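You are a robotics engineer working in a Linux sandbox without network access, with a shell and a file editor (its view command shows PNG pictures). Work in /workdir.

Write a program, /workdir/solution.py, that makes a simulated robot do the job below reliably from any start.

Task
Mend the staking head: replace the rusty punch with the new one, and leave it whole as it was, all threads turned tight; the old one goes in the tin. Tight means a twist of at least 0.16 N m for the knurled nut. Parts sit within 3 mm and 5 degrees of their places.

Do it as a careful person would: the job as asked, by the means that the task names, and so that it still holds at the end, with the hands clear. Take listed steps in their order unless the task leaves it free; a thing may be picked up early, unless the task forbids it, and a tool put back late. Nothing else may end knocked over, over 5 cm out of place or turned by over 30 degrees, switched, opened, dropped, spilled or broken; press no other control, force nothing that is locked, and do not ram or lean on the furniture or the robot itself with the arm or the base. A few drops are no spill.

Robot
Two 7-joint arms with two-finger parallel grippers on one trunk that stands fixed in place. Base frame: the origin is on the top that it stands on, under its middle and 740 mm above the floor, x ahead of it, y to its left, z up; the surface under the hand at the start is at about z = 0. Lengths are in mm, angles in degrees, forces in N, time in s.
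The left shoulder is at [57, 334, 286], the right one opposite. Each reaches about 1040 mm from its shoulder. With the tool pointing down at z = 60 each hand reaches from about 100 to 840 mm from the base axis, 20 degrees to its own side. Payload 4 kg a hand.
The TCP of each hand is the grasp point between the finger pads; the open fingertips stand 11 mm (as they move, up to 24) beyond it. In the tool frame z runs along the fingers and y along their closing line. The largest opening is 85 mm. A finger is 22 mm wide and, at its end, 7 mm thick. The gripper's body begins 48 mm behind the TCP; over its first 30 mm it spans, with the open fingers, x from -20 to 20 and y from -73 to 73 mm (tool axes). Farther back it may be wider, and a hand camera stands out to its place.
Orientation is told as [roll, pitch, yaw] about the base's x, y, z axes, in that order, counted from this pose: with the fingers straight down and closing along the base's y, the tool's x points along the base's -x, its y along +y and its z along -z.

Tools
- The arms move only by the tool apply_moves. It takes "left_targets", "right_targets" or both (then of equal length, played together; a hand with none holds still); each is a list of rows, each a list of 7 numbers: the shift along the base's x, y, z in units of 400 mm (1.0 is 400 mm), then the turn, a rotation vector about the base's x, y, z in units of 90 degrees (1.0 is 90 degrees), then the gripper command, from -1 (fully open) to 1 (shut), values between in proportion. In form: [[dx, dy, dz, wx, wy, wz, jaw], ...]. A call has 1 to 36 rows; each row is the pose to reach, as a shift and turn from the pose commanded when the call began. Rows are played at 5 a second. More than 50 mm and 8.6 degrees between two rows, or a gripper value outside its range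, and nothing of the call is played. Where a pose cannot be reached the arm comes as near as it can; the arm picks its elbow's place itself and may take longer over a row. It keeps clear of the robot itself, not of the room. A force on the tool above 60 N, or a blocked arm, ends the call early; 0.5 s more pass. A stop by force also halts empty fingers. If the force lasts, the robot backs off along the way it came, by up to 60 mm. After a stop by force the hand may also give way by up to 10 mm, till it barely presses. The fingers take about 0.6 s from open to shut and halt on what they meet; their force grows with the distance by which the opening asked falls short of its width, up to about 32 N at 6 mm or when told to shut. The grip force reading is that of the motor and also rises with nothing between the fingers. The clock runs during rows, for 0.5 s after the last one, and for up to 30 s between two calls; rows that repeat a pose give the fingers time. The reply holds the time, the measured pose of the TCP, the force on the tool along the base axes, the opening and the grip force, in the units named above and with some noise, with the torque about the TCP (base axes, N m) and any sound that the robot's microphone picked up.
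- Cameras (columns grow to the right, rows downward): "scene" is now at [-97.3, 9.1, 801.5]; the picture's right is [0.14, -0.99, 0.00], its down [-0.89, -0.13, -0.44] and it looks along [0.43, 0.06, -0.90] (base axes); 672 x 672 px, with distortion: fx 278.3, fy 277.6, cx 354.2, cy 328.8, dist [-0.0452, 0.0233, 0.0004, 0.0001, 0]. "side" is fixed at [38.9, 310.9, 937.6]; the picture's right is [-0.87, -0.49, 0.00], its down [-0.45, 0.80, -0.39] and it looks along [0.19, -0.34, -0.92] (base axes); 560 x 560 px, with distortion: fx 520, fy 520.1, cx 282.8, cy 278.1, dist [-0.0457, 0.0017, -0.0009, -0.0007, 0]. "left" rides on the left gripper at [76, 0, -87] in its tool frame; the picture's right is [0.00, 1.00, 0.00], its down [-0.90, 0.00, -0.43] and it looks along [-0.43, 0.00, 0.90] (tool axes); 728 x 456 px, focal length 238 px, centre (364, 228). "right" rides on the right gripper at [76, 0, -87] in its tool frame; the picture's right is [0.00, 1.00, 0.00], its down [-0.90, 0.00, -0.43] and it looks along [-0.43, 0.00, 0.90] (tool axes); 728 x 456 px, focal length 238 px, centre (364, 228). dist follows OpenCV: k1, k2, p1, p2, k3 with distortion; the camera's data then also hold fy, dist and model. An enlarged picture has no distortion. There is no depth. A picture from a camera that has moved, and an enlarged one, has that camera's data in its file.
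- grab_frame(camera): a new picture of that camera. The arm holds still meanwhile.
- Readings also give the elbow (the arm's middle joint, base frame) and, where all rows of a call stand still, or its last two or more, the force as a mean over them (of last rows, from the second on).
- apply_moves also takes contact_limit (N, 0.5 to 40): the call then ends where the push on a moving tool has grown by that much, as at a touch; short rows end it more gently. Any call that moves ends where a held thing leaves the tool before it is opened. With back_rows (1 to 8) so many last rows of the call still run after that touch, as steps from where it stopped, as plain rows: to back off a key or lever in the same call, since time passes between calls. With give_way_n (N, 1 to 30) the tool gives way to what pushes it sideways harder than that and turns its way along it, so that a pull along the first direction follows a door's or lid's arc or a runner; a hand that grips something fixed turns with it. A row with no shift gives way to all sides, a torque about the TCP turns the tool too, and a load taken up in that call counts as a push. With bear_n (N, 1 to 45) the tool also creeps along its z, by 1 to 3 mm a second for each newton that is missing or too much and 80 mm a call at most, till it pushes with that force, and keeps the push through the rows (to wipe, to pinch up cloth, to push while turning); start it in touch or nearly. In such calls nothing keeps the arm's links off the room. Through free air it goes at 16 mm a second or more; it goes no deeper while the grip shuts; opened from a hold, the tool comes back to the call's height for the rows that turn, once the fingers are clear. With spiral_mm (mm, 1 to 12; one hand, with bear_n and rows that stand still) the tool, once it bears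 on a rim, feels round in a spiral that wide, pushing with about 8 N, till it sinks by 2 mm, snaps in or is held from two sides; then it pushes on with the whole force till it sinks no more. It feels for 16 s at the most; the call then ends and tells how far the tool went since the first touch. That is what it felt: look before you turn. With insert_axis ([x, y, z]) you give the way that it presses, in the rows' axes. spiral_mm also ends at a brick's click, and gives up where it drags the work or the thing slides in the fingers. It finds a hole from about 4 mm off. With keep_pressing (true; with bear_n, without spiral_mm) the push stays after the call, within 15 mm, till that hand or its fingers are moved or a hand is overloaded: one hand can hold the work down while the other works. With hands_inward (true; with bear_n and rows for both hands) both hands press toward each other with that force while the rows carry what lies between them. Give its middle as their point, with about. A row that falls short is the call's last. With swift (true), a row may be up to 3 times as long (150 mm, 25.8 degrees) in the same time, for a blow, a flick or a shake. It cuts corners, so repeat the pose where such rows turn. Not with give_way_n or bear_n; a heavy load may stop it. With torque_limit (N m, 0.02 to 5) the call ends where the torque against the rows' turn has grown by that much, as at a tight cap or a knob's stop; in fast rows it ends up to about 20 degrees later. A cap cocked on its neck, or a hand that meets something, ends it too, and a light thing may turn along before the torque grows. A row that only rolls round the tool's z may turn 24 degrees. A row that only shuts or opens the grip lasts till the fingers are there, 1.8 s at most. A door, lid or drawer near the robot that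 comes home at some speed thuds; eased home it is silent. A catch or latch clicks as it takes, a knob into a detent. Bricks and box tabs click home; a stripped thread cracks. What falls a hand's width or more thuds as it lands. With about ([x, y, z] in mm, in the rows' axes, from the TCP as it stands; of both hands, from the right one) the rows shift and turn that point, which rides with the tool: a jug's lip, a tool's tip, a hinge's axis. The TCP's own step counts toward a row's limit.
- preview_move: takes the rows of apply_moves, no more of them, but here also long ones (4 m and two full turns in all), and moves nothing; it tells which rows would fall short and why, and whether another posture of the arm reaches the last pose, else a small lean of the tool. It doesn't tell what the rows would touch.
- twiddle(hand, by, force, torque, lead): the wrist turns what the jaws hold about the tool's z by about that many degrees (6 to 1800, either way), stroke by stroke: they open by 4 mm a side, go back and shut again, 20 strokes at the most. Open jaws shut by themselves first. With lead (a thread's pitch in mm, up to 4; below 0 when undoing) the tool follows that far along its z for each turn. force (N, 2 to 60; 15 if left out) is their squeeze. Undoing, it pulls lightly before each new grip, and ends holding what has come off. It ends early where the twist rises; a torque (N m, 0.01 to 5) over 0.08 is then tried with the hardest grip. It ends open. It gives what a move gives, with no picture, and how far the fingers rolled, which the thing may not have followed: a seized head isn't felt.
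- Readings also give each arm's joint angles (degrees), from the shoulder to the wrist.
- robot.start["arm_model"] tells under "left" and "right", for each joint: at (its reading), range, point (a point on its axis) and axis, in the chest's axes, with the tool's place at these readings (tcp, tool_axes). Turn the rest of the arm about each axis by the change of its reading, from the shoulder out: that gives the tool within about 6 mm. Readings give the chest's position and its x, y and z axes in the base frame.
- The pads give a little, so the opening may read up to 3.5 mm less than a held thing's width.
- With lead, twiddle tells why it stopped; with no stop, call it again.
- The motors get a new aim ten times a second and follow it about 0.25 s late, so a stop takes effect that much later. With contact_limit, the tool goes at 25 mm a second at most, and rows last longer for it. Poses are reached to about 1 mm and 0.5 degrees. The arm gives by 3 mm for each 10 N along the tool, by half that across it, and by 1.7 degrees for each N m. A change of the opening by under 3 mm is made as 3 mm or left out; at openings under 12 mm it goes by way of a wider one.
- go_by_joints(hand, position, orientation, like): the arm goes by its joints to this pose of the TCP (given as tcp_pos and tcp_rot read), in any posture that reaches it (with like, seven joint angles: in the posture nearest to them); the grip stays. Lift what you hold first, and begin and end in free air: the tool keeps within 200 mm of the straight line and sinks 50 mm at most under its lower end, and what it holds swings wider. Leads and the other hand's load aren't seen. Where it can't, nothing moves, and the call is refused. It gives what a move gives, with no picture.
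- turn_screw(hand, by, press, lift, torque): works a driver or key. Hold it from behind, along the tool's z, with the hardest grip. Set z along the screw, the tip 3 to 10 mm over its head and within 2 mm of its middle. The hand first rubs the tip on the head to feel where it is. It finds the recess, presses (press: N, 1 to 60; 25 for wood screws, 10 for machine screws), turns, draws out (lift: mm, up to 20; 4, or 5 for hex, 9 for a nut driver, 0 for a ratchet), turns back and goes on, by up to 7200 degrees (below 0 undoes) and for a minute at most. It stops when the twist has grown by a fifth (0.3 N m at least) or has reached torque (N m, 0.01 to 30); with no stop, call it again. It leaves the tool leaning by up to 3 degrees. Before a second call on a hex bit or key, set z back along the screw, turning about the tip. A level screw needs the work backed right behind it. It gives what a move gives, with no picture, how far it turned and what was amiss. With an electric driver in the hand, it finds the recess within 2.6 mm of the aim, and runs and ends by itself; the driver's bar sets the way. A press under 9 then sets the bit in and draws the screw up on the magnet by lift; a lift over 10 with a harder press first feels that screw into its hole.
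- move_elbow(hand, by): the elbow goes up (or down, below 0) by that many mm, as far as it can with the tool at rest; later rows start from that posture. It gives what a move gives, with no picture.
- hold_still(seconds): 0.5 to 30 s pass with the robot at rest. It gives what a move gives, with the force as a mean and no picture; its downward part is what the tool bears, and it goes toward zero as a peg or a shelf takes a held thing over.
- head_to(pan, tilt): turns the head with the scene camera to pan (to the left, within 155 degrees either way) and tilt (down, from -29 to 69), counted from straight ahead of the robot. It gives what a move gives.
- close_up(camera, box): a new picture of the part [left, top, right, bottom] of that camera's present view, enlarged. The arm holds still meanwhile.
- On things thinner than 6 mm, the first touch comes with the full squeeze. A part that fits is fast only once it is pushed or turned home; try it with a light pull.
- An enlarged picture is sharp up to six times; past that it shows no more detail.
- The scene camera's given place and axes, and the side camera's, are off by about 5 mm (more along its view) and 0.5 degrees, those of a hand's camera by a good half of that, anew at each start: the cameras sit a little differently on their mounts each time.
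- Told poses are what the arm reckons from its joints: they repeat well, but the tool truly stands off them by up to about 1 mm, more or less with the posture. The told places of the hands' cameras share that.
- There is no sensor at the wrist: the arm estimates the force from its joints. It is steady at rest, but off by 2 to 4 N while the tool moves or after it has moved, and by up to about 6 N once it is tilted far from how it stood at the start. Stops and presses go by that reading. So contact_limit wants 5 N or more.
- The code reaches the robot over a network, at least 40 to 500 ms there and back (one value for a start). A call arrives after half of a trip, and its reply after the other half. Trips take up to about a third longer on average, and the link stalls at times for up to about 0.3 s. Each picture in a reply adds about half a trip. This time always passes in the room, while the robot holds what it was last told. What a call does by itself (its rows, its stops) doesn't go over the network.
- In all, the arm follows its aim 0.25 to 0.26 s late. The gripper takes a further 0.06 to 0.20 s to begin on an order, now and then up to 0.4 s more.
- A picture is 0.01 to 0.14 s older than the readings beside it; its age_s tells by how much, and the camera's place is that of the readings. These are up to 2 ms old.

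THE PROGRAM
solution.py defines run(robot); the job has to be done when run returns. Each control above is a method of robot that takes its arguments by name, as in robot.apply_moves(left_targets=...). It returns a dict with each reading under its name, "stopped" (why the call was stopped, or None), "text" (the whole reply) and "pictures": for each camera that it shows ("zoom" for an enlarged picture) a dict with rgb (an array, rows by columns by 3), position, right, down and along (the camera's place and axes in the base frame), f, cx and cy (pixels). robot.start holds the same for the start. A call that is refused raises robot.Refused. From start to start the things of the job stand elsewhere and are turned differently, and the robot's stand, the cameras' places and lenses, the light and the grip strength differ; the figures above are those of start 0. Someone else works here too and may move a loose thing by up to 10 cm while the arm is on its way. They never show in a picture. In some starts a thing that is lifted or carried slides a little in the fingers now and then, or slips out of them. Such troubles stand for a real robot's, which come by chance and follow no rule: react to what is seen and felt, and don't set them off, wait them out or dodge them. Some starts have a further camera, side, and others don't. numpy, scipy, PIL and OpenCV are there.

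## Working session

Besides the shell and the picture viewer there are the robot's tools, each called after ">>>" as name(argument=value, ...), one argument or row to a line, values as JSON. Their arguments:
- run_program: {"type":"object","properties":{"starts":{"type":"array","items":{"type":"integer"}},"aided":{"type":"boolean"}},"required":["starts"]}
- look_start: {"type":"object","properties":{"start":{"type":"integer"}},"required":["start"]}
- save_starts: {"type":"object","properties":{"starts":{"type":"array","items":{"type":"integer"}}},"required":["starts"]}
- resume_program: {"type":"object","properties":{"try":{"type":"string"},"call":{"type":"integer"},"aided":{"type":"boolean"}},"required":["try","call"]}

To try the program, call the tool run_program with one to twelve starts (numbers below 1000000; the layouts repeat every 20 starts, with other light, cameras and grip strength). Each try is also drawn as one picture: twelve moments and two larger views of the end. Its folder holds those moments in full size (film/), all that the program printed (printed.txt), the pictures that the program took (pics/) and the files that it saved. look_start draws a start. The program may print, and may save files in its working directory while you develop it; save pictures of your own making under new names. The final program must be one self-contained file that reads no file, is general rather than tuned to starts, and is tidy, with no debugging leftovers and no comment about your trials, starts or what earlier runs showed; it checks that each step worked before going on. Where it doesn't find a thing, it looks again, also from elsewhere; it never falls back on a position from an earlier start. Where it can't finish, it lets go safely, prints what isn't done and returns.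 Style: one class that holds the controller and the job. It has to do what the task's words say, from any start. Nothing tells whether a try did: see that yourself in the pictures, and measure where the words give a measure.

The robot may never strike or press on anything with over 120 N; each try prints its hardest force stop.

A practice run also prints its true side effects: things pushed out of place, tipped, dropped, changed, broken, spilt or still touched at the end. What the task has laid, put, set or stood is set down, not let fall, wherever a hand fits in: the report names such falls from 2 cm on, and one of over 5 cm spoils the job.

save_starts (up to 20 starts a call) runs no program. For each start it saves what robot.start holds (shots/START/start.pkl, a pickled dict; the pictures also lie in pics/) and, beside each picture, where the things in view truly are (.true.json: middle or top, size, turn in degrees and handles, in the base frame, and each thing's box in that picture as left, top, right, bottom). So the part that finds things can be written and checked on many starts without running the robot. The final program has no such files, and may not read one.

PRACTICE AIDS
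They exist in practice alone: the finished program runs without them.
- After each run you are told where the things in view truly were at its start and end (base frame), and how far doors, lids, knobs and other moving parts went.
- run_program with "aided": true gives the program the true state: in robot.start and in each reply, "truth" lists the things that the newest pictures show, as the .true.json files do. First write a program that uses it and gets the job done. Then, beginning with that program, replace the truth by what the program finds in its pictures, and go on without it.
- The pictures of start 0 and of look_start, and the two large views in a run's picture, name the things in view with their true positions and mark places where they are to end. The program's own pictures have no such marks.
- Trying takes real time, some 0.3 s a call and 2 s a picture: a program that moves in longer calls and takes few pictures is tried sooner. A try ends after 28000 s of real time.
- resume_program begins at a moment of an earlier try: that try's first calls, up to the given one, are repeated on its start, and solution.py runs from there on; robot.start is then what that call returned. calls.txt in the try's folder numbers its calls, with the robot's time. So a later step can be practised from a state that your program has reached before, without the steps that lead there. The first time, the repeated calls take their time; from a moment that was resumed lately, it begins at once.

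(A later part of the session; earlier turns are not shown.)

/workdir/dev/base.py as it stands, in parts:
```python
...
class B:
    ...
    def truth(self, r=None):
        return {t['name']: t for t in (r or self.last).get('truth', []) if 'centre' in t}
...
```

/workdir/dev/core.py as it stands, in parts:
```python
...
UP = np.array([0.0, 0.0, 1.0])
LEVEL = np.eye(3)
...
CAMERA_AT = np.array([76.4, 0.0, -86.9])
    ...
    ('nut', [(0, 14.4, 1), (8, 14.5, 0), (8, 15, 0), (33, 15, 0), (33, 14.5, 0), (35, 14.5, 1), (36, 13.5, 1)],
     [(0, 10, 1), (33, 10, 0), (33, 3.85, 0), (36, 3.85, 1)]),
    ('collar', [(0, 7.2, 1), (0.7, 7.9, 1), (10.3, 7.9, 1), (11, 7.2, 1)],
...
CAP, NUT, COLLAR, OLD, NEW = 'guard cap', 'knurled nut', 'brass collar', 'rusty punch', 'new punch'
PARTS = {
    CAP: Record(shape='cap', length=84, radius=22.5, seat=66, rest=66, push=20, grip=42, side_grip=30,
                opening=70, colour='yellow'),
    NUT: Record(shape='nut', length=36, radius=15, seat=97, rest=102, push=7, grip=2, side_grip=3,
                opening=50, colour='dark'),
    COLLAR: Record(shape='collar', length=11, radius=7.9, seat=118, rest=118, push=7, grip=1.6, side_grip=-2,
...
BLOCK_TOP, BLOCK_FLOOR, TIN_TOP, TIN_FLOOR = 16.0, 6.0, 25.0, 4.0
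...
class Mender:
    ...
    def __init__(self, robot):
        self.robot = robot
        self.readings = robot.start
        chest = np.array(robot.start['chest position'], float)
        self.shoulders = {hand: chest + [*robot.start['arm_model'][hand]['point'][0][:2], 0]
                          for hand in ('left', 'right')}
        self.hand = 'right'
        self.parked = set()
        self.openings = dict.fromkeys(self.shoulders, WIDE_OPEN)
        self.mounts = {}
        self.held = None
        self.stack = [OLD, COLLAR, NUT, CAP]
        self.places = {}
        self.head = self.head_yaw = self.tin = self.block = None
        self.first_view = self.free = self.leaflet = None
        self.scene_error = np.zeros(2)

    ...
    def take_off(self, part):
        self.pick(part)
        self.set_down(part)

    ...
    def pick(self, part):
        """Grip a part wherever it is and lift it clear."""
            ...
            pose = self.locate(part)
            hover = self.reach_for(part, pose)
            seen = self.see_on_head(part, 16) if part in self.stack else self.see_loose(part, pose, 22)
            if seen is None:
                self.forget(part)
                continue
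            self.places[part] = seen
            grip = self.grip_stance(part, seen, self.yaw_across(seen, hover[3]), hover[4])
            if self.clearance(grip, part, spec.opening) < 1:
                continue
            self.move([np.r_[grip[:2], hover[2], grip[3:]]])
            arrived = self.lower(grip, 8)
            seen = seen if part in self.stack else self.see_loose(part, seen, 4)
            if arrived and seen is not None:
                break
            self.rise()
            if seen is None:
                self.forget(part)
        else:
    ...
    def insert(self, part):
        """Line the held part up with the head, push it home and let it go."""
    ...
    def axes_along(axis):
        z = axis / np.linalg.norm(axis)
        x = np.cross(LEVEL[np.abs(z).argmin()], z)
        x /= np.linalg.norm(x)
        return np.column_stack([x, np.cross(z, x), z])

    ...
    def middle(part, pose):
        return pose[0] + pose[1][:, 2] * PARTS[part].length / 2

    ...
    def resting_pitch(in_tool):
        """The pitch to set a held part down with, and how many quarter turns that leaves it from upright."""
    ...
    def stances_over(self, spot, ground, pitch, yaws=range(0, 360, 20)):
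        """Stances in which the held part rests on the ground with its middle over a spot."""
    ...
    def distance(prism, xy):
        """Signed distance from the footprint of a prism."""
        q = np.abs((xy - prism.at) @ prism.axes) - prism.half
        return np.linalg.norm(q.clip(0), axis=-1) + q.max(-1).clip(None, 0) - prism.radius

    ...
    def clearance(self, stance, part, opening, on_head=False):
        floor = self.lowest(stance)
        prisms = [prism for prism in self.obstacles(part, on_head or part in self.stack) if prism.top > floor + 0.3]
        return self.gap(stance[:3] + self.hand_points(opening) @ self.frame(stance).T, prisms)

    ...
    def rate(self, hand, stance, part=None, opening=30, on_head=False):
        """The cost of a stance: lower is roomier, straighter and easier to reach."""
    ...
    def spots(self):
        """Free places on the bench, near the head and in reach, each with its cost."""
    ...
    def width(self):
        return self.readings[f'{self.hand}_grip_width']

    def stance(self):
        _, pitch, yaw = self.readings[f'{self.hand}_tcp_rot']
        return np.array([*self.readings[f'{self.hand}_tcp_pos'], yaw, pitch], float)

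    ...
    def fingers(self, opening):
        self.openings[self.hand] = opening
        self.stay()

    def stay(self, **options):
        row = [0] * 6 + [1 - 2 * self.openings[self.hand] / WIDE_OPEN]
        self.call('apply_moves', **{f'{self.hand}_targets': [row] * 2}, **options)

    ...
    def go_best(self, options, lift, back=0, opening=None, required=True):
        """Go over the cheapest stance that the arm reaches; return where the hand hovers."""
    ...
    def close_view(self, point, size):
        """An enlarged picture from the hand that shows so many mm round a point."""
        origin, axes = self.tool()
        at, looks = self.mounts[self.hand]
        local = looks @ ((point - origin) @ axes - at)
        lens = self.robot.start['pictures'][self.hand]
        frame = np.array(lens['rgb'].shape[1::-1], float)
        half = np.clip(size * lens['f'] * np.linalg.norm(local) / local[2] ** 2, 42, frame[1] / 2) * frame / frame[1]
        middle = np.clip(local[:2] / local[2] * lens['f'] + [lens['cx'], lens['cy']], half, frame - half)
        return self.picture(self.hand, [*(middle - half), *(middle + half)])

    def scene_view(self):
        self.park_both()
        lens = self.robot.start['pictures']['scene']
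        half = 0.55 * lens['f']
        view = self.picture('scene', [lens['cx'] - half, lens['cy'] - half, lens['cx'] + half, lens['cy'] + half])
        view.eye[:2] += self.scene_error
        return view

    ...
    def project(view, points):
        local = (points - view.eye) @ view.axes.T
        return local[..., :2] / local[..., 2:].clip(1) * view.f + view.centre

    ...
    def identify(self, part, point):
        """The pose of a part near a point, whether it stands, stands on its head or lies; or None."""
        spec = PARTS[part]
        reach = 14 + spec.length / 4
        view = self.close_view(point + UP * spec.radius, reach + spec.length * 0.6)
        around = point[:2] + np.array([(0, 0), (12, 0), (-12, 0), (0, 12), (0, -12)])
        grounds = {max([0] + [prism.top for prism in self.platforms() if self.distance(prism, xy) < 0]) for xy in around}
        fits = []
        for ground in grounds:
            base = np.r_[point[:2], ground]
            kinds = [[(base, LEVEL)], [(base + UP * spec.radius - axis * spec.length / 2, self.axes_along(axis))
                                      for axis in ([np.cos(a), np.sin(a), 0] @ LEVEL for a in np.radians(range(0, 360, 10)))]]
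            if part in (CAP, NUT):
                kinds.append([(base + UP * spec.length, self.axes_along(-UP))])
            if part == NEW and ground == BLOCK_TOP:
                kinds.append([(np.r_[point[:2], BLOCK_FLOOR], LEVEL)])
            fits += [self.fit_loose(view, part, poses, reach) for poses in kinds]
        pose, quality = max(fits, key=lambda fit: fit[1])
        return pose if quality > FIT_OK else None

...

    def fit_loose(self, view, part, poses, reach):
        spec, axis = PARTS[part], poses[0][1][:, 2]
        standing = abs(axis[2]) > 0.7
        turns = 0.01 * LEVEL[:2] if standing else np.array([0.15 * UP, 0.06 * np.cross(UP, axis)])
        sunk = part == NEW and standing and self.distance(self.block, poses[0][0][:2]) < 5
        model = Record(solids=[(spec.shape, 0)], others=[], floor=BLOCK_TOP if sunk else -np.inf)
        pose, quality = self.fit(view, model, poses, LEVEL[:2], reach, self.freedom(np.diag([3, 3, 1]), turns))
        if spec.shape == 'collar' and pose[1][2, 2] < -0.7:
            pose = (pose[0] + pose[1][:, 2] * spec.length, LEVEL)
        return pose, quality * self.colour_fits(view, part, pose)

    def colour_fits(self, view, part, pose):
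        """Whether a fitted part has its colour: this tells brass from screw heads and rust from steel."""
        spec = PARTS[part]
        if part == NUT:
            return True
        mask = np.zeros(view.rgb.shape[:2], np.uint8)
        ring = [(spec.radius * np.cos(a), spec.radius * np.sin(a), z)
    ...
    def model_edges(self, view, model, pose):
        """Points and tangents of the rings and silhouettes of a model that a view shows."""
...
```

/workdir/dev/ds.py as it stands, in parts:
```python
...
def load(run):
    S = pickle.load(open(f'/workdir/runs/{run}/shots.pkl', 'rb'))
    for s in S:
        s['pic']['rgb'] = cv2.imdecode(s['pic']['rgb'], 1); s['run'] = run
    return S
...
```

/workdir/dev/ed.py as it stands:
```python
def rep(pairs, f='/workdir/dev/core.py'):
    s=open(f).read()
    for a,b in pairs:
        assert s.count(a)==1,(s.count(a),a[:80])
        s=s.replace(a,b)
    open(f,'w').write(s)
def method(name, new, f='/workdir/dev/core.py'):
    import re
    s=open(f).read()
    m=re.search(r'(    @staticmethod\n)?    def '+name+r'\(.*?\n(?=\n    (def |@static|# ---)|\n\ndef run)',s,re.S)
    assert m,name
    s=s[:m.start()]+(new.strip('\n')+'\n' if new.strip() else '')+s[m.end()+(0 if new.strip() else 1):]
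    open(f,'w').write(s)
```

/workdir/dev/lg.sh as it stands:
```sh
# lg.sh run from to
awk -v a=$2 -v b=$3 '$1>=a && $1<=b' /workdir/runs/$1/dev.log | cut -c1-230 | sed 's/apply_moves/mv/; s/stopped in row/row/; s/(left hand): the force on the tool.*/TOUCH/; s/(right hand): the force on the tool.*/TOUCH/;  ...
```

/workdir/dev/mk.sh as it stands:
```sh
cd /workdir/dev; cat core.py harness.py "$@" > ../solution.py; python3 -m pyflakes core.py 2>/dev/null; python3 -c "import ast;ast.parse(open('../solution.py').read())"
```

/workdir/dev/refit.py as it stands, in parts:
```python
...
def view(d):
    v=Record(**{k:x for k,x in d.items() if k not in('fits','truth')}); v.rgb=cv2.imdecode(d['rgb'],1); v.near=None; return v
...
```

```bash
cd /workdir; sh dev/lg.sh 018_start2 112 160; echo; grep -h "hold " runs/018_start{1,2,11}/dev.log | cut -c1-120
```

```text
112 t270 l mv [213.5,82.0,131.4,119.7,0.2] w 10.1 F [0.3,-1.7,0.3]   
113 t272 l mv [213.9,82.1,149.7,119.7,0.2] w 10.1 F [-0.2,-0.4,-0.9] {'cl': 25}  
115 t275 l mv [105.9,-108.1,202.0,159.9,0.2] w 10.1 F [-0.1,-1.4,0.1]   
116 t276 l mv [107.1,-107.2,100.5,159.9,0.0] w 10.1 F [1.0,-1.2,-0.1]   
118 t276 l   fit v20 ['punch'] n 1 reach 0.3 at [106.4,-106.7,63.1] axis [0.01,0.01,1.0] moved [-0.4,0.1,-0.4] q 0.48 0.2s
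118 t276 l   fit v20 ['punch'] n 13 reach 12 at [105.5,-106.5,61.7] axis [0,0.01,1.0] moved [-1.3,0.4,-1.7] q 0.50 0.3s
118 t276 l hold rusty punch [-0.6  0.  37.6] pitch 0.2  [107.0,-108.0,88.0]
119 t279 l mv [106.3,-108.0,62.6,160.4,0.3] w 10.1 F [-0.4,0,0.8]   
120 t282 l mv [106.6,-106.8,41.4,159.9,0.3] w 10.1 F [-0.3,-0.8,1.1] {'cl': 6} row 14 TOUCH
121 t284 l mv [106.6,-106.8,41.4,159.9,0.3] w 28.3 F [-0.3,-0.9,0.4]   
122 t285 l mv [105.9,-106.7,126.4,159.9,0.5] w 28.3 F [-0.6,-0.5,-0.5]   
123 t285 l   fit v21 ['punch'] n 1 reach 8 at [106.3,-106.5,3.7] axis [0.01,0,1.0] moved [0.1,0.1,-0.3] q 0.85 0.2s
124 t285 l ===== fit the new punch
125 t288 l mv [106.3,-107.4,188.9,159.8,0.4] w 28.3 F [0.1,-0.7,-0.8]   
127 t293 l mv [379.8,470.7,379.6,-156.4,-0.3] w 28.3 F [0.7,-1.7,0.8]   
128 t293 r preview short: row 4,5,6,7 (row 4: the arm would meet the other arm; short by 14.0 mm and 0.0 degrees; another posture of the arm reaches the last pose)
129 t293 r preview short: row 5,6,7,8 (row 5: the arm would meet the other arm; short by 14.0 mm and 0.0 degrees; another posture of the arm reaches the last pose)
130 t293 r preview short: row 4,5,6,7 (row 4: the arm would meet the other arm; short by 8.0 mm and 0.0 degrees; another posture of the arm reaches the last pose)
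131 t293 r preview short: row 5,6,7,8 (row 5: the arm would meet the other arm; short by 9.0 mm and 0.0 degrees; another posture of the arm reaches the last pose)
133 t300 r mv [98.1,224.6,189.8,-75.0,32.1] w 31.7 F [-1.6,0.6,0.5]   
134 t302 r mv [97.2,224.1,127.8,-74.9,31.8] w 27.6 F [-0.2,1.5,0.1]   
135 t302 r   fit v23 ['punch'] n 1 reach 22 at [83.9,229.3,6.2] axis [0,0,1.0] moved [-12.1,-0.1,0.2] q 0.86 0.2s
136 t304 r mv [85.5,225.0,128.2,-75.1,32.1] w 27.6 F [-1.2,0.5,1.0]   
137 t309 r mv [84.8,224.5,43.6,-75.0,31.7] w 27.6 F [-1.2,1.1,0.8] {'cl': 8}  
138 t309 r   fit v24 ['punch'] n 1 reach 4 at [83.7,229.7,7.3] axis [0,1.0] moved [-0.2,0.4,1.1] q 0.73 0.2s
139 t311 r mv [84.7,224.4,43.6,-75.0,31.8] w 10.1 F [-1.4,0.9,1.1]   
140 t313 r mv [84.2,223.8,59.0,-75.0,31.8] w 10.1 F [0.4,1.4,-1.3] {'cl': 25}  
142 t316 r mv [207.3,45.0,200.7,-99.6,31.8] w 10.1 F [0.4,1.6,-0.3]   
143 t317 r mv [206.7,46.2,163.0,-100.4,31.5] w 10.1 F [-0.2,1.3,1.4]   
144 t317 r   fit v25 ['punch'] n 1 reach 0.3 at [207.1,51.3,127.0] axis [0,0,1.0] moved [-0.2,-0.3,-0.0] q 0.53 0.2s
144 t317 r   fit v25 ['punch'] n 13 reach 12 at [207.2,51.1,123.8] axis [0,-0.01,1.0] moved [-0.1,-0.6,-3.2] q 0.57 0.3s
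144 t317 r hold new punch [-14.9  -0.2  33.5] pitch 31.5  [207.0,51.0,149.0]
145 t317 r   fit v26 ['holder'] n 1 reach 8 at [213.3,81.6,2.0] axis [0,0,1.0] moved [-0.1,-0.5,2.0] q 0.82 0.3s
146 t321 r mv [212.6,77.2,148.2,-99.6,31.5] w 10.1 F [-0.1,-0.3,-0.5]   
147 t321 r   fit v27 ['punch'] n 1 reach 0.3 at [213.3,82.3,112.0] axis [0,1.0] moved [0,0,-0.4] q 0.56 0.2s
147 t321 r   fit v27 ['punch'] n 13 reach 12 at [213.3,82.2,110.8] axis [0,1.0] moved [0,-0.1,-1.5] q 0.60 0.3s
147 t321 r hold new punch [-15.   -0.2  33.8] pitch 31.5  [213.0,82.0,135.0]
148 t325 r mv [212.5,76.7,131.6,-100.4,31.5] w 10.1 F [0.2,0.4,1.3] {'cl': 8} row 12 TOUCH
149 t326 r mv [212.6,76.7,131.5,-100.4,31.5] w 28.3 F [0.2,0.2,0.8]   
151 t329 r mv [213.0,80.9,203.8,-119.9,0.0] w 28.3 F [-0.4,-0.4,0.6]   
152 t331 r mv [213.9,82.0,204.0,-119.9,-0.1] w 70.1 F [-0.6,-0.4,0.6]   
153 t331 r   fit v28 ['holder'] n 1 reach 6 at [213.5,82.1,1.6] axis [0,0,1.0] moved [0.2,0.6,1.6] q 0.76 0.2s
153 t331 r   fit v28 ['punch'] n 9 reach 0.5 at [213.4,81.9,95.8] axis [0,0,1.0] moved [-0.1,-0.3,0.2] q 0.74 0.1s
153 t331 r ===== fit the brass collar
155 t334 r mv [279.4,-119.8,188.9,-105.0,0.3] w 70.1 F [-0.4,1.4,-0.3]   
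156 t336 r mv [279.7,-119.3,87.2,-105.1,0.0] w 31.9 F [0.2,-0.3,0.4]   
157 t336 r   fit v29 ['collar'] n 1 reach 22 at [280.1,-119.5,2.0] axis [0,0,1.0] moved [0.1,0.1,0.1] q 0.88 0.2s
158 t338 r mv [280.8,-119.8,86.6,-105.0,-0.4] w 31.9 F [-0.4,-0.2,0.5]   
159 t342 r mv [280.5,-119.3,27.9,-105.1,0.2] w 31.9 F [-0.1,0.5,0.9] {'cl': 8}  
160 t342 r   fit v30 ['collar'] n 1 reach 4 at [280,-119.6,1.5] axis [0.01,0,1.0] moved [-0.1,-0.1,-0.5] q 0.86 0.2s

35 t60 r hold guard cap [ 0.6  0.  64.3] pitch -0.1  [140.0, 110.0, 66.0]
73 t202 r hold knurled nut [ 0.3  0.  25.6] pitch 0.0  [319.0, -80.0, 41.0]
90 t229 r hold brass collar [ 0.2  0.  25.9] pitch -0.1  [320.0, 109.0, 28.0]
108 t256 r hold rusty punch [ 0.7 -0.  36.8] pitch 0.1  [232.0, 238.0, 86.0]
139 t304 l hold new punch [-0.9 -0.  37.5] pitch 0.4  [212.0, 42.0, 150.0]
142 t308 l hold new punch [-1.1 -0.  37.8] pitch 0.4  [228.0, 14.0, 135.0]
161 t335 l hold brass collar [-0.2  0.  26.5] pitch -0.2  [212.0, 42.0, 169.0]
164 t338 l hold brass collar [-0.3  0.  26.6] pitch -0.2  [228.0, 15.0, 153.0]
183 t368 l hold knurled nut [-0.   0.1 26.8] pitch 0.1  [211.0, 43.0, 182.0]
186 t371 l hold knurled nut [-0.   0.1 26.8] pitch 0.1  [227.0, 15.0, 165.0]
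212 t518 r hold guard cap [-0.1  0.  64.1] pitch 0.1  [212.0, -12.0, 205.0]
215 t521 r hold guard cap [-0.1  0.  64.1] pitch 0.1  [228.0, 14.0, 191.0]
33 t57 r hold guard cap [-0.1  0.1 63.2] pitch -0.1  [210.0, 210.0, 66.0]
71 t203 r hold knurled nut [ 0.1 -0.  25.9] pitch 0.0  [259.0, -42.0, 41.0]
88 t230 r hold brass collar [ 0.3 -0.1 27.1] pitch -0.1  [281.0, -119.0, 29.0]
118 t276 l hold rusty punch [-0.6  0.  37.6] pitch 0.2  [107.0, -108.0, 88.0]
144 t317 r hold new punch [-14.9  -0.2  33.5] pitch 31.5  [207.0, 51.0, 149.0]
147 t321 r hold new punch [-15.   -0.2  33.8] pitch 31.5  [213.0, 82.0, 135.0]
166 t349 r hold brass collar [-1.  -0.  26.9] pitch 0.4  [198.0, 53.0, 169.0]
169 t353 r hold brass collar [-1.  -0.  26.9] pitch 0.4  [213.0, 82.0, 154.0]
188 t383 r hold knurled nut [-0.1 -0.  26.7] pitch 0.2  [197.0, 54.0, 180.0]
191 t386 r hold knurled nut [-0.3 -0.  26.9] pitch 0.2  [213.0, 81.0, 167.0]
215 t528 r hold guard cap [ 0.6  0.1 63.7] pitch 0.0  [198.0, 54.0, 206.0]
218 t532 r hold guard cap [ 0.5  0.1 63.7] pitch 0.0  [214.0, 83.0, 191.0]
33 t58 r hold guard cap [-0.1 -0.1 63.6] pitch -0.2  [220.0, -30.0, 65.0]
71 t198 r hold knurled nut [ 0.6  0.  25.9] pitch -0.0  [280.0, 200.0, 41.0]
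88 t226 r hold brass collar [ 0.7  0.  25.2] pitch -0.1  [220.0, 249.0, 28.0]
118 t274 l hold rusty punch [-0.4  0.1 37.7] pitch 0.1  [65.0, -140.0, 88.0]
145 t313 r hold new punch [-15.9   0.2  33.3] pitch 31.8  [187.0, 57.0, 149.0]
148 t317 r hold new punch [-16.1   0.1  33.5] pitch 31.8  [181.0, 89.0, 135.0]
167 t346 r hold brass collar [-0.7  0.  26.9] pitch 0.1  [176.0, 57.0, 168.0]
170 t349 r hold brass collar [-0.9  0.  27.2] pitch 0.1  [181.0, 89.0, 154.0]
189 t380 r hold knurled nut [-0.4  0.  26.4] pitch 0.3  [176.0, 58.0, 179.0]
192 t383 r hold knurled nut [-0.6  0.  26.6] pitch 0.3  [180.0, 89.0, 166.0]
216 t521 r hold guard cap [-0.1 -0.  63.7] pitch -0.0  [175.0, 59.0, 205.0]
219 t524 r hold guard cap [-0.1 -0.  63.7] pitch -0.0  [181.0, 89.0, 192.0]
```

```bash
cd /workdir/dev; cat > /tmp/p1.py <<'EOF'
import sys; sys.path.insert(0,'/workdir/dev')
from ed import *
rep([("[(0, 10, 1), (33, 10, 0), (33, 3.85, 0), (36, 3.85, 1)]", "[(0, 11.3, 1), (1.3, 10, 1), (33, 10, 0), (33, 3.85, 0), (36, 3.85, 1)]"),
("        lens = self.robot.start['pictures'][self.hand]\n", "        lens = self.lenses[self.hand]\n"),
("        lens = self.robot.start['pictures']['scene']\n", "        lens = self.lenses['scene']\n"),
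("        self.readings = robot.start\n", "        self.readings = robot.start\n        self.lenses = robot.start['pictures']\n"),
('''            if self.clearance(grip, part, spec.opening) < 1:
                continue
''','''            if seen[1][:, 2] @ pose[1][:, 2] < 0.8 or self.clearance(grip, part, spec.opening) < 1:
                continue
'''),
])
method('fit_loose','''
    def fit_loose(self, view, part, poses, reach):
        """Fit a part that rests on a flat top, also end for end; return its pose and the quality."""
        spec, axis = PARTS[part], poses[0][1][:, 2]
        standing = abs(axis[2]) > 0.7
        sunk = part == NEW and standing and self.distance(self.block, poses[0][0][:2]) < 5
        model = Record(solids=[(spec.shape, 0)], others=[], floor=BLOCK_TOP if sunk else -np.inf)
        freedom = self.freedom(np.diag([3, 3, 1]), np.diag([0.01, 0.01, 0] if standing else [0.04, 0.04, 0.15]))
        pose, quality = self.fit(view, model, poses, LEVEL[:2], reach, freedom)
        flipped = (pose[0] + pose[1][:, 2] * spec.length, pose[1] * [1, -1, -1])
        if part == COLLAR and pose[1][2, 2] < -0.7:
            pose = flipped
        elif part in (CAP, NUT):
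            pose, quality = max((pose, quality), self.fit(view, model, [flipped], LEVEL[:2], 1.5, freedom),
                                key=lambda fit: fit[1] + 0.04 * (fit[0] is pose))
        return pose, quality * self.colour_fits(view, part, pose)
''')
rep([('''            if part in (CAP, NUT):
                kinds.append([(base + UP * spec.length, self.axes_along(-UP))])
''','')])
EOF
python3 /tmp/p1.py
cat > harness.py <<'EOF'


# ---- development harness
import time, pickle, traceback, os
class Dev(Mender):
    def __init__(self, robot):
        if RESUME:
            self.__dict__.update(pickle.load(open('/workdir/runs/' + RESUME, 'rb'))); self.robot = robot; self.readings = robot.start
        else:
            super().__init__(robot)
        self.n = 0; self.logf = open('dev.log', 'w'); self.truth = {}; self.views = []; self.k = 0
    def dump(self):
        d = {k: v for k, v in vars(self).items() if k not in ('robot', 'logf', 'views', 'readings')}
        d['lenses'] = {k: dict(v, rgb=np.zeros(v['rgb'].shape[:2], bool)) for k, v in d['lenses'].items()}
        pickle.dump(d, open('state_%d.pkl' % self.n, 'wb'))
    def log(self, *a):
        print(self.n, 't%.0f' % self.readings['clock'], self.hand[0], *a, file=self.logf, flush=True)
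    def call(self, name, **kw):
        self.n += 1
        try:
            r = super().call(name, **kw)
        except RuntimeError as e:
            self.log(name, 'RAISED', e); raise
        for t in r.get('truth', []):
            if 'centre' in t: self.truth[t['name']] = t
        opts = {k: v for k, v in kw.items() if 'targets' not in k and k not in ('box', 'hand')}
        extra = [l for l in r['text'].split('\n') if l.startswith('heard') or 'reach' in l or 'short' in l or 'rolled' in l]
        if name == 'preview_move':
            if 'every row' not in r['text']: self.log('preview', r['text'][22:200])
        elif name not in ('close_up', 'grab_frame'):
            self.log(name, np.round(self.stance(), 1).tolist(), 'w', self.width(), 'F', self.readings[self.hand + '_contact_force'], 'J7', self.readings[self.hand + '_joint angles'][6], opts or '', (r['stopped'] or '')[:70], extra or '')
        return r
    def tr(self, part):
        t = self.truth.get(part); return (t['centre'], t['yaw'], t['tilt']) if t else ''
    def picture(self, camera, box=None):
        v = super().picture(camera, box); self.k += 1; v.k = self.k
        d = dict(vars(v)); d['rgb'] = cv2.imencode('.jpg', v.rgb, [1, 97])[1]; d['truth'] = dict(self.truth); self.views.append(d)
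        return v
    def fit(self, view, model, poses, directions, reach, freedom):
        t = time.process_time(); pose, q = super().fit(view, model, poses, directions, reach, freedom)
        self.log('  fit v%d' % view.k, [s for s, _ in model.solids], 'n', len(poses), 'reach', reach, 'at', np.round(pose[0], 1).tolist(), 'axis', np.round(pose[1][:, 2], 2).tolist(), 'moved', np.round(pose[0] - poses[len(poses) // 2 if len(poses) == 13 else 0][0], 1).tolist(), 'q %.2f' % q, '%.1fs' % (time.process_time() - t))
        self.views[view.k - 1].setdefault('fits', []).append(dict(model=vars(model), pose=pose, q=q, poses=poses, directions=directions, reach=reach, freedom=freedom, uv=self.project(view, self.model_edges(view, model, pose)[0])))
        return pose, q
    def fit_mount(self, views):
        m, q = super().fit_mount(views); self.log('mount', np.round(m[0] - CAMERA_AT, 1), 'q %.2f' % q); return m, q
    def check_hold(self):
        s = super().check_hold(); self.log('hold', self.held.part, np.round(self.held.pose[0], 1), 'pitch %.1f' % self.resting_pitch(self.held.pose)[0], 'SLID' if s else '', self.tr(self.held.part))
        if s: print('slid', self.held.part, self.n)
        return s
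    def attempt(self, title, step, arguments):
        self.log('=====', title)
        if not RESUME and title[:3] in ('tak', 'put', 'fit'): self.dump()
        return super().attempt(title, step, arguments)
    def find_layout(self):
        super().find_layout(); self.log('layout', np.round(self.head), round(self.head_yaw), np.round(self.tin.at), np.round(self.block.at))
    def sightings(self, part, view, count):
        p = super().sightings(part, view, count); self.log('sightings v%d' % view.k, part, np.round(p).tolist(), self.tr(part)); return p
    def search(self, part):
        print('search', part, self.n); self.log('SEARCH', part); p = super().search(part); self.log('found', np.round(self.middle(part, p), 1), np.round(p[1][:, 2], 2), self.tr(part)); return p
    def drop(self):
        """Fault injection: the part falls out of the fingers."""
        for jaw in (1 - 2 * (self.width() + 9) / 85, 1):
            self.robot.apply_moves(**{self.hand + '_targets': [[0] * 6 + [jaw]] * 2})
        self.n += 2; self.stay()
DEV = Dev
RESUME = None
def run(robot):
    d = DEV(robot)
    try:
        d.run()
    except Exception:
        print(traceback.format_exc()[-900:])
    finally:
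        pickle.dump(d.views, open('views.pkl', 'wb'))
EOF
cat > f_cap.py <<'EOF'
class F(Dev):
    def run(self):
        self.attempt('layout', self.find_layout, ())
        rng = np.random.default_rng(1)
        for k, (pitch, h) in enumerate([(40, 60), (-30, 150), (20, 150)]):
            self.todo = (pitch, h)
            self.attempt('drop', self.drop_and_stand, (CAP,))
            print(k, 'stood', np.round(self.places[CAP][0]), self.places[CAP][1][:, 2].round(2), self.tr(CAP))
        self.attempt('on', self.put_on, (CAP,))
    def drop_and_stand(self, part):
        if self.todo:
            pitch, h = self.todo; self.todo = None
            self.pick(part)
            options = [(c + self.rate(self.hand, s, part, 70), s) for c, spot in self.spots() for s in self.stances_over(spot, 0, pitch)]
            self.go_best(options, h); self.drop()
        for _ in range(4):
            self.take_off(part)
            if self.places[part] and self.places[part][1][2, 2] > 0.9: return
DEV = F
EOF
sh mk.sh f_cap.py
```

```text
(no output)
```

>>> run_program(
  starts=[7],
  aided=true,
)

```text
start 7: the program ran to its end; ended at 314 s after 200 calls; force stops 0; side effects: none; picture: runs/019_start7/film.png
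truly, at the start (base frame, mm): staking head middle [178.0, 57.0, 52.0], turned -63.0 degrees; new punch middle [178.0, -175.0, 30.0], turned -75.0 degrees; guard cap middle [178.0, 57.0, 108.0], turned -63.0 degrees; tin top [236.0, 232.0, 4.0], turned -74.0 degrees; staking head leaflet middle [532.0, -9.0, 133.0], turned -73.0 degrees; tin middle [236.0, 232.0, 13.0], turned -74.0 degrees; blue air hose middle [493.0, 391.0, 4.0]; punch block middle [170.0, -177.0, 8.0], turned -75.0 degrees; blue hose plug middle [471.0, 502.0, 7.0], turned 180.0 degrees; blue hose plug middle [515.0, 502.0, 7.0], turned -180.0 degrees; black air hose middle [493.0, -345.0, 4.0]
truly, at the end (base frame, mm): staking head middle [178.0, 57.0, 52.0], turned -63.0 degrees; new punch middle [178.0, -175.0, 30.0], turned -75.0 degrees; guard cap middle [178.0, 57.0, 108.0], turned 133.0 degrees; tin top [236.0, 232.0, 4.0], turned -74.0 degrees; tin middle [236.0, 232.0, 13.0], turned -74.0 degrees; punch block middle [170.0, -177.0, 8.0], turned -75.0 degrees; staking head leaflet middle [532.0, -9.0, 133.0], turned -73.0 degrees; black hose plug middle [471.0, -457.0, 7.0], turned 0.0 degrees; black hose plug middle [515.0, -457.0, 7.0], turned 0.0 degrees; black air hose middle [493.0, -345.0, 4.0]; black hose plug middle [557.0, -457.0, 7.0], turned 0.0 degrees
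Trying to drop: the guard cap left the fingers.
search guard cap 43
0 stood [310. -71.  -0.] [-0. -0.  1.] ([310.0, -71.0, 42.0], 48.0, 0)
Trying to drop: the guard cap left the fingers.
search guard cap 103
1 stood [331. -40.   0.] [-0.  0.  1.] ([330.0, -40.0, 42.0], 134.0, 0)
Trying to drop: the guard cap left the fingers.
search guard cap 150
2 stood [230. -60.  -0.] [-0. -0.  1.] ([230.0, -60.0, 42.0], 133.0, 0)
```

```bash
cd /workdir; sh dev/lg.sh 019_start7 38 175 | grep -v " mv " | cut -c1-170
```

```text
38 t62 r hold_still [322.9,88.0,123.4,-119.9,39.8] w 0.0 F [0.4,0.6,0.8] {'seconds': 2}  
43 t68 r SEARCH guard cap
48 t76 r   fit v9 ['cap'] n 4 reach 16 at [188.1,72.6,70.4] axis [0,0,1.0] moved [10.3,16.5,4.4] q 0.31 0.4s
48 t76 r sightings v8 guard cap [[328.0,82.0,0.0],[348.0,114.0,0.0],[312.0,48.0,0.0],[310,116.0,0.0]] ([327.0,83.0,23.0],-28.0,90)
52 t82 r   fit v10 ['cap'] n 1 reach 35.0 at [307.6,69.8,0.0] axis [0.01,0.01,1.0] moved [-20.4,-12.2,0.0] q 0.24 0.2s
52 t82 r   fit v10 ['cap'] n 1 reach 1.5 at [307.5,71.3,83.9] axis [-0.01,-0.01,-1.0] moved [-0.6,0.5,-0.1] q 0.26 0.0s
52 t82 r   fit v10 ['cap'] n 36 reach 35.0 at [346.7,119.1,23.5] axis [-0.47,-0.88,0.02] moved [60.7,37.1,1.0] q 0.81 0.7s
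52 t82 r   fit v10 ['cap'] n 1 reach 1.5 at [307.2,45.0,26.5] axis [0.47,0.88,-0.02] moved [-0.3,0.2,1.6] q 0.73 0.0s
52 t82 r found [327.1  81.9  24.2] [-0.47 -0.88  0.02] ([327.0,83.0,23.0],-28.0,90)
53 t82 r preview short: row 7,8 (row 7: joint 6,7 at its end (1 is at the shoulder); short by 35.0 mm and 112.0 degrees; another posture of the arm reaches the last pose)
54 t82 r preview short: row 7,8 (row 7: joint 6,7 at its end (1 is at the shoulder); short by 40.0 mm and 114.0 degrees; another posture of the arm reaches the last pose)
56 t92 r go_by_joints [380,-469.9,379.2,156.6,0.1] w 69.9 F [1.3,1.9,1.3] {'position': [380,-470,380.0],'orientation': [0,156.407252791237]}  
65 t102 l mount [ 0.7 -2.   0.1] q 0.92
69 t108 l   fit v14 ['cap'] n 1 reach 22 at [346.2,119.8,22.8] axis [-0.46,-0.89,-0.0] moved [-0.4,0.7,-0.6] q 0.88 0.2s
69 t108 l   fit v14 ['cap'] n 1 reach 1.5 at [307.9,46.2,22.3] axis [0.46,0.89,0.02] moved [0.4,0.9,-0.5] q 0.65 0.0s
72 t114 l   fit v15 ['cap'] n 1 reach 4 at [346.1,120,22.8] axis [-0.46,-0.89,-0.0] moved [-0.1,0.2,-0.0] q 0.76 0.2s
72 t114 l   fit v15 ['cap'] n 1 reach 1.5 at [308.4,47.4,22.7] axis [0.46,0.89,0.0] moved [1.0,1.9,-0.0] q 0.70 0.0s
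78 t127 l   fit v16 ['cap'] n 1 reach 0.3 at [310.7,-69.5,23.7] axis [0,1.0] moved [0.4,0.1,-0.3] q 0.78 0.2s
78 t127 l   fit v16 ['cap'] n 13 reach 12 at [310.9,-69.5,23.7] axis [0,1.0] moved [0.7,0.2,-0.4] q 0.79 0.3s
78 t127 l hold guard cap [-36.9   0.   34.1] pitch 59.5  ([311.0,-69.0,65.0],48.0,0)
83 t134 l   fit v17 ['cap'] n 1 reach 8 at [309.9,-70.8,-0.2] axis [0,1.0] moved [0.6,0.1,-0.2] q 0.88 0.2s
83 t134 l   fit v17 ['cap'] n 1 reach 1.5 at [309.7,-70.9,82.3] axis [0,0,-1.0] moved [-0.1,0,-1.5] q 0.76 0.0s
83 t134 l ===== drop
87 t140 l   fit v18 ['cap'] n 1 reach 22 at [309.8,-71.2,-0.2] axis [0,0,1.0] moved [-0.1,-0.4,0.0] q 0.85 0.2s
87 t140 l   fit v18 ['cap'] n 1 reach 1.5 at [309.8,-71.3,82.3] axis [0,0,-1.0] moved [0.1,-0.1,-1.5] q 0.82 0.0s
90 t147 l   fit v19 ['cap'] n 1 reach 4 at [309.7,-70.9,0.1] axis [0,0,1.0] moved [-0.1,0.3,0.3] q 0.89 0.2s
90 t147 l   fit v19 ['cap'] n 1 reach 1.5 at [310.3,-72.0,85.2] axis [0,0.01,-1.0] moved [0.6,-1.2,1.1] q 0.60 0.0s
99 t160 l hold_still [235.6,-69.8,215.6,120,-30.1] w 0.0 F [-0.8,-0.2,-1.6] {'seconds': 2}  
103 t166 l SEARCH guard cap
108 t174 l   fit v22 ['cap'] n 4 reach 16 at [179.3,39.0,70.2] axis [0,0,1.0] moved [1.5,-17.1,4.2] q 0.21 0.4s
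108 t174 l sightings v21 guard cap [[244.0,-90,0.0],[260,-124.0,0.0],[228.0,-56.0,0.0],[206.0,-88.0,0.0]] ([243.0,-88.0,23.0],28.0,90)
112 t178 l   fit v23 ['cap'] n 1 reach 35.0 at [228.9,-63.1,-0.0] axis [0,0,1.0] moved [-15.1,26.9,-0.0] q 0.12 0.2s
112 t178 l   fit v23 ['cap'] n 1 reach 1.5 at [229.4,-64.2,84.0] axis [0,-1.0] moved [0.5,-1.2,-0.0] q 0.14 0.0s
112 t178 l   fit v23 ['cap'] n 36 reach 35.0 at [223.8,-51.6,22.8] axis [0.47,-0.88,0.0] moved [21.8,38.4,0.3] q 0.85 0.8s
112 t178 l   fit v23 ['cap'] n 1 reach 1.5 at [263.4,-125.8,24.7] axis [-0.47,0.88,0.01] moved [0.1,-0.1,1.9] q 0.75 0.0s
112 t178 l found [243.6 -88.6  22.8] [ 0.47 -0.88  0.  ] ([243.0,-88.0,23.0],28.0,90)
116 t182 l   fit v24 ['cap'] n 1 reach 22 at [223.6,-51.8,22.5] axis [0.47,-0.88,-0.0] moved [-0.2,-0.3,-0.3] q 0.91 0.2s
116 t182 l   fit v24 ['cap'] n 1 reach 1.5 at [262.4,-124.8,22.8] axis [-0.47,0.88,-0.0] moved [-0.7,1.2,0.6] q 0.66 0.0s
119 t189 l   fit v25 ['cap'] n 1 reach 4 at [223.5,-51.6,22.5] axis [0.47,-0.88,-0.0] moved [0,0.2,0.0] q 0.78 0.2s
119 t189 l   fit v25 ['cap'] n 1 reach 1.5 at [262.0,-123.8,22.3] axis [-0.47,0.88,0.0] moved [-1.0,1.9,-0.1] q 0.73 0.0s
125 t200 l   fit v26 ['cap'] n 1 reach 0.3 at [330.8,-39.7,23.4] axis [0.01,0,1.0] moved [0,0.2,-0.4] q 0.80 0.2s
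125 t200 l   fit v26 ['cap'] n 13 reach 12 at [330.8,-39.7,23.3] axis [0.01,0,1.0] moved [0,0.2,-0.4] q 0.80 0.3s
125 t200 l hold guard cap [-37.   -0.2  33.1] pitch 60.3  ([331.0,-39.0,65.0],134.0,1)
130 t207 l   fit v27 ['cap'] n 1 reach 8 at [330.7,-40.5,0.0] axis [0,0,1.0] moved [1.1,-0.4,0.0] q 0.86 0.2s
130 t207 l   fit v27 ['cap'] n 1 reach 1.5 at [330.4,-40.5,82.5] axis [0,0,-1.0] moved [-0.1,0,-1.5] q 0.76 0.0s
130 t207 l ===== drop
134 t213 l   fit v28 ['cap'] n 1 reach 22 at [330.3,-40.3,-0.0] axis [0,0,1.0] moved [-0.5,0.2,-0.1] q 0.85 0.2s
134 t213 l   fit v28 ['cap'] n 1 reach 1.5 at [330.3,-40.4,82.4] axis [0,0,-1.0] moved [0.1,-0.1,-1.6] q 0.83 0.0s
137 t220 l   fit v29 ['cap'] n 1 reach 4 at [329.9,-40.3,-0.2] axis [0,0,1.0] moved [-0.4,0,-0.2] q 0.89 0.2s
137 t220 l   fit v29 ['cap'] n 1 reach 1.5 at [330.2,-41.3,84.8] axis [0,0.01,-1.0] moved [0.4,-1.1,1.0] q 0.56 0.0s
146 t233 l hold_still [315.3,6.2,217.9,119.9,19.9] w 0.0 F [-0.5,-0.3,0.0] {'seconds': 2}  
150 t238 l SEARCH guard cap
155 t245 l   fit v32 ['cap'] n 4 reach 16 at [188.4,38.8,71.5] axis [0,0,1.0] moved [10.6,-17.3,5.5] q 0.20 0.4s
155 t245 l sightings v31 guard cap [[348.0,-16.0,0.0],[310,-16.0,0.0],[386.0,-16.0,0.0],[364.0,-50,0.0]] ([328.0,-15.0,42.0],133.0,0)
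159 t251 l   fit v33 ['cap'] n 1 reach 35.0 at [328.3,-15.1,-0.1] axis [0,0,1.0] moved [-19.7,0.9,-0.1] q 0.82 0.2s
159 t251 l   fit v33 ['cap'] n 1 reach 1.5 at [328.2,-15.2,82.6] axis [0,0,-1.0] moved [-0.1,-0.2,-1.4] q 0.77 0.0s
159 t251 l   fit v33 ['cap'] n 36 reach 35.0 at [313.5,5.3,22.4] axis [0.89,-0.46,-0.0] moved [7.5,21.3,-0.1] q 0.33 0.8s
159 t251 l   fit v33 ['cap'] n 1 reach 1.5 at [388.2,-34.1,22.4] axis [-0.88,0.47,-0.02] moved [0,-1.0,-0.0] q 0.17 0.0s
159 t251 l found [328.3 -15.   41.9] [0. 0. 1.] ([328.0,-15.0,42.0],133.0,0)
163 t256 l   fit v34 ['cap'] n 1 reach 22 at [328.5,-15.0,-0.2] axis [0,0,1.0] moved [0.1,0.1,-0.1] q 0.86 0.2s
163 t256 l   fit v34 ['cap'] n 1 reach 1.5 at [328.5,-15.1,82.2] axis [0,-1.0] moved [0.1,-0.1,-1.6] q 0.83 0.0s
166 t263 l   fit v35 ['cap'] n 1 reach 4 at [328.3,-14.8,0.1] axis [0,0,1.0] moved [-0.2,0.2,0.3] q 0.89 0.2s
166 t263 l   fit v35 ['cap'] n 1 reach 1.5 at [328.6,-15.5,84.5] axis [0,0,-1.0] moved [0.4,-0.7,0.3] q 0.53 0.0s
172 t271 l   fit v36 ['cap'] n 1 reach 0.3 at [231.0,-59.3,23.3] axis [0,0,1.0] moved [-0.2,0.5,0.0] q 0.86 0.2s
172 t271 l   fit v36 ['cap'] n 13 reach 12 at [230.9,-59.1,23.2] axis [0,0,1.0] moved [-0.3,0.6,-0.0] q 0.85 0.3s
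172 t271 l hold guard cap [-0.  -0.1 62.4] pitch -0.5  ([231.0,-59.0,65.0],133.0,0)
```

```bash
cd /workdir/runs; for r in 015_start4 018_start{0,1,2,11} 019_start7; do echo $r; stat -c '%w %y %n' $r/solution.py $r/dev.log $r/film.png $r/pics/* | cut -c12-19,47-55,72- | sed -n '1,4p;$p'; done; nproc; uptime
```

```text
015_start4
09:38:36 09:38:36 015_start4/solution.py
09:38:37 10:04:39 015_start4/dev.log
10:05:45 00:00:00 015_start4/film.png
09:38:37 00:00:00 015_start4/pics/000_left.json
10:04:26 00:00:00 015_start4/pics/263_zoom.png
018_start0
10:35:56 10:35:56 018_start0/solution.py
10:35:57 11:05:09 018_start0/dev.log
11:05:55 00:00:00 018_start0/film.png
10:35:56 00:00:00 018_start0/pics/000_left.json
11:05:03 00:00:00 018_start0/pics/365_zoom.png
018_start1
10:35:55 10:35:55 018_start1/solution.py
10:35:56 11:00:06 018_start1/dev.log
11:00:57 00:00:00 018_start1/film.png
10:35:56 00:00:00 018_start1/pics/000_left.json
10:59:56 00:00:00 018_start1/pics/256_zoom.png
018_start2
10:35:59 10:35:59 018_start2/solution.py
10:36:00 11:00:33 018_start2/dev.log
11:01:19 00:00:00 018_start2/film.png
10:35:59 00:00:00 018_start2/pics/000_left.json
11:00:22 00:00:00 018_start2/pics/260_zoom.png
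018_start11
10:35:59 10:35:59 018_start11/solution.py
10:36:00 11:00:00 018_start11/dev.log
11:00:52 00:00:00 018_start11/film.png
10:35:59 00:00:00 018_start11/pics/000_left.json
10:59:48 00:00:00 018_start11/pics/261_zoom.png
019_start7
11:10:02 11:10:02 019_start7/solution.py
11:10:03 11:18:49 019_start7/dev.log
11:19:26 00:00:00 019_start7/film.png
11:10:02 00:00:00 019_start7/pics/000_left.json
11:18:49 00:00:00 019_start7/pics/233_zoom.png
2
 11:19:53 up  3:56,  0 users,  load average: 0.00, 0.04, 0.00
```

```bash
cd /workdir/dev; sh mk.sh
```

```text
(no output)
```

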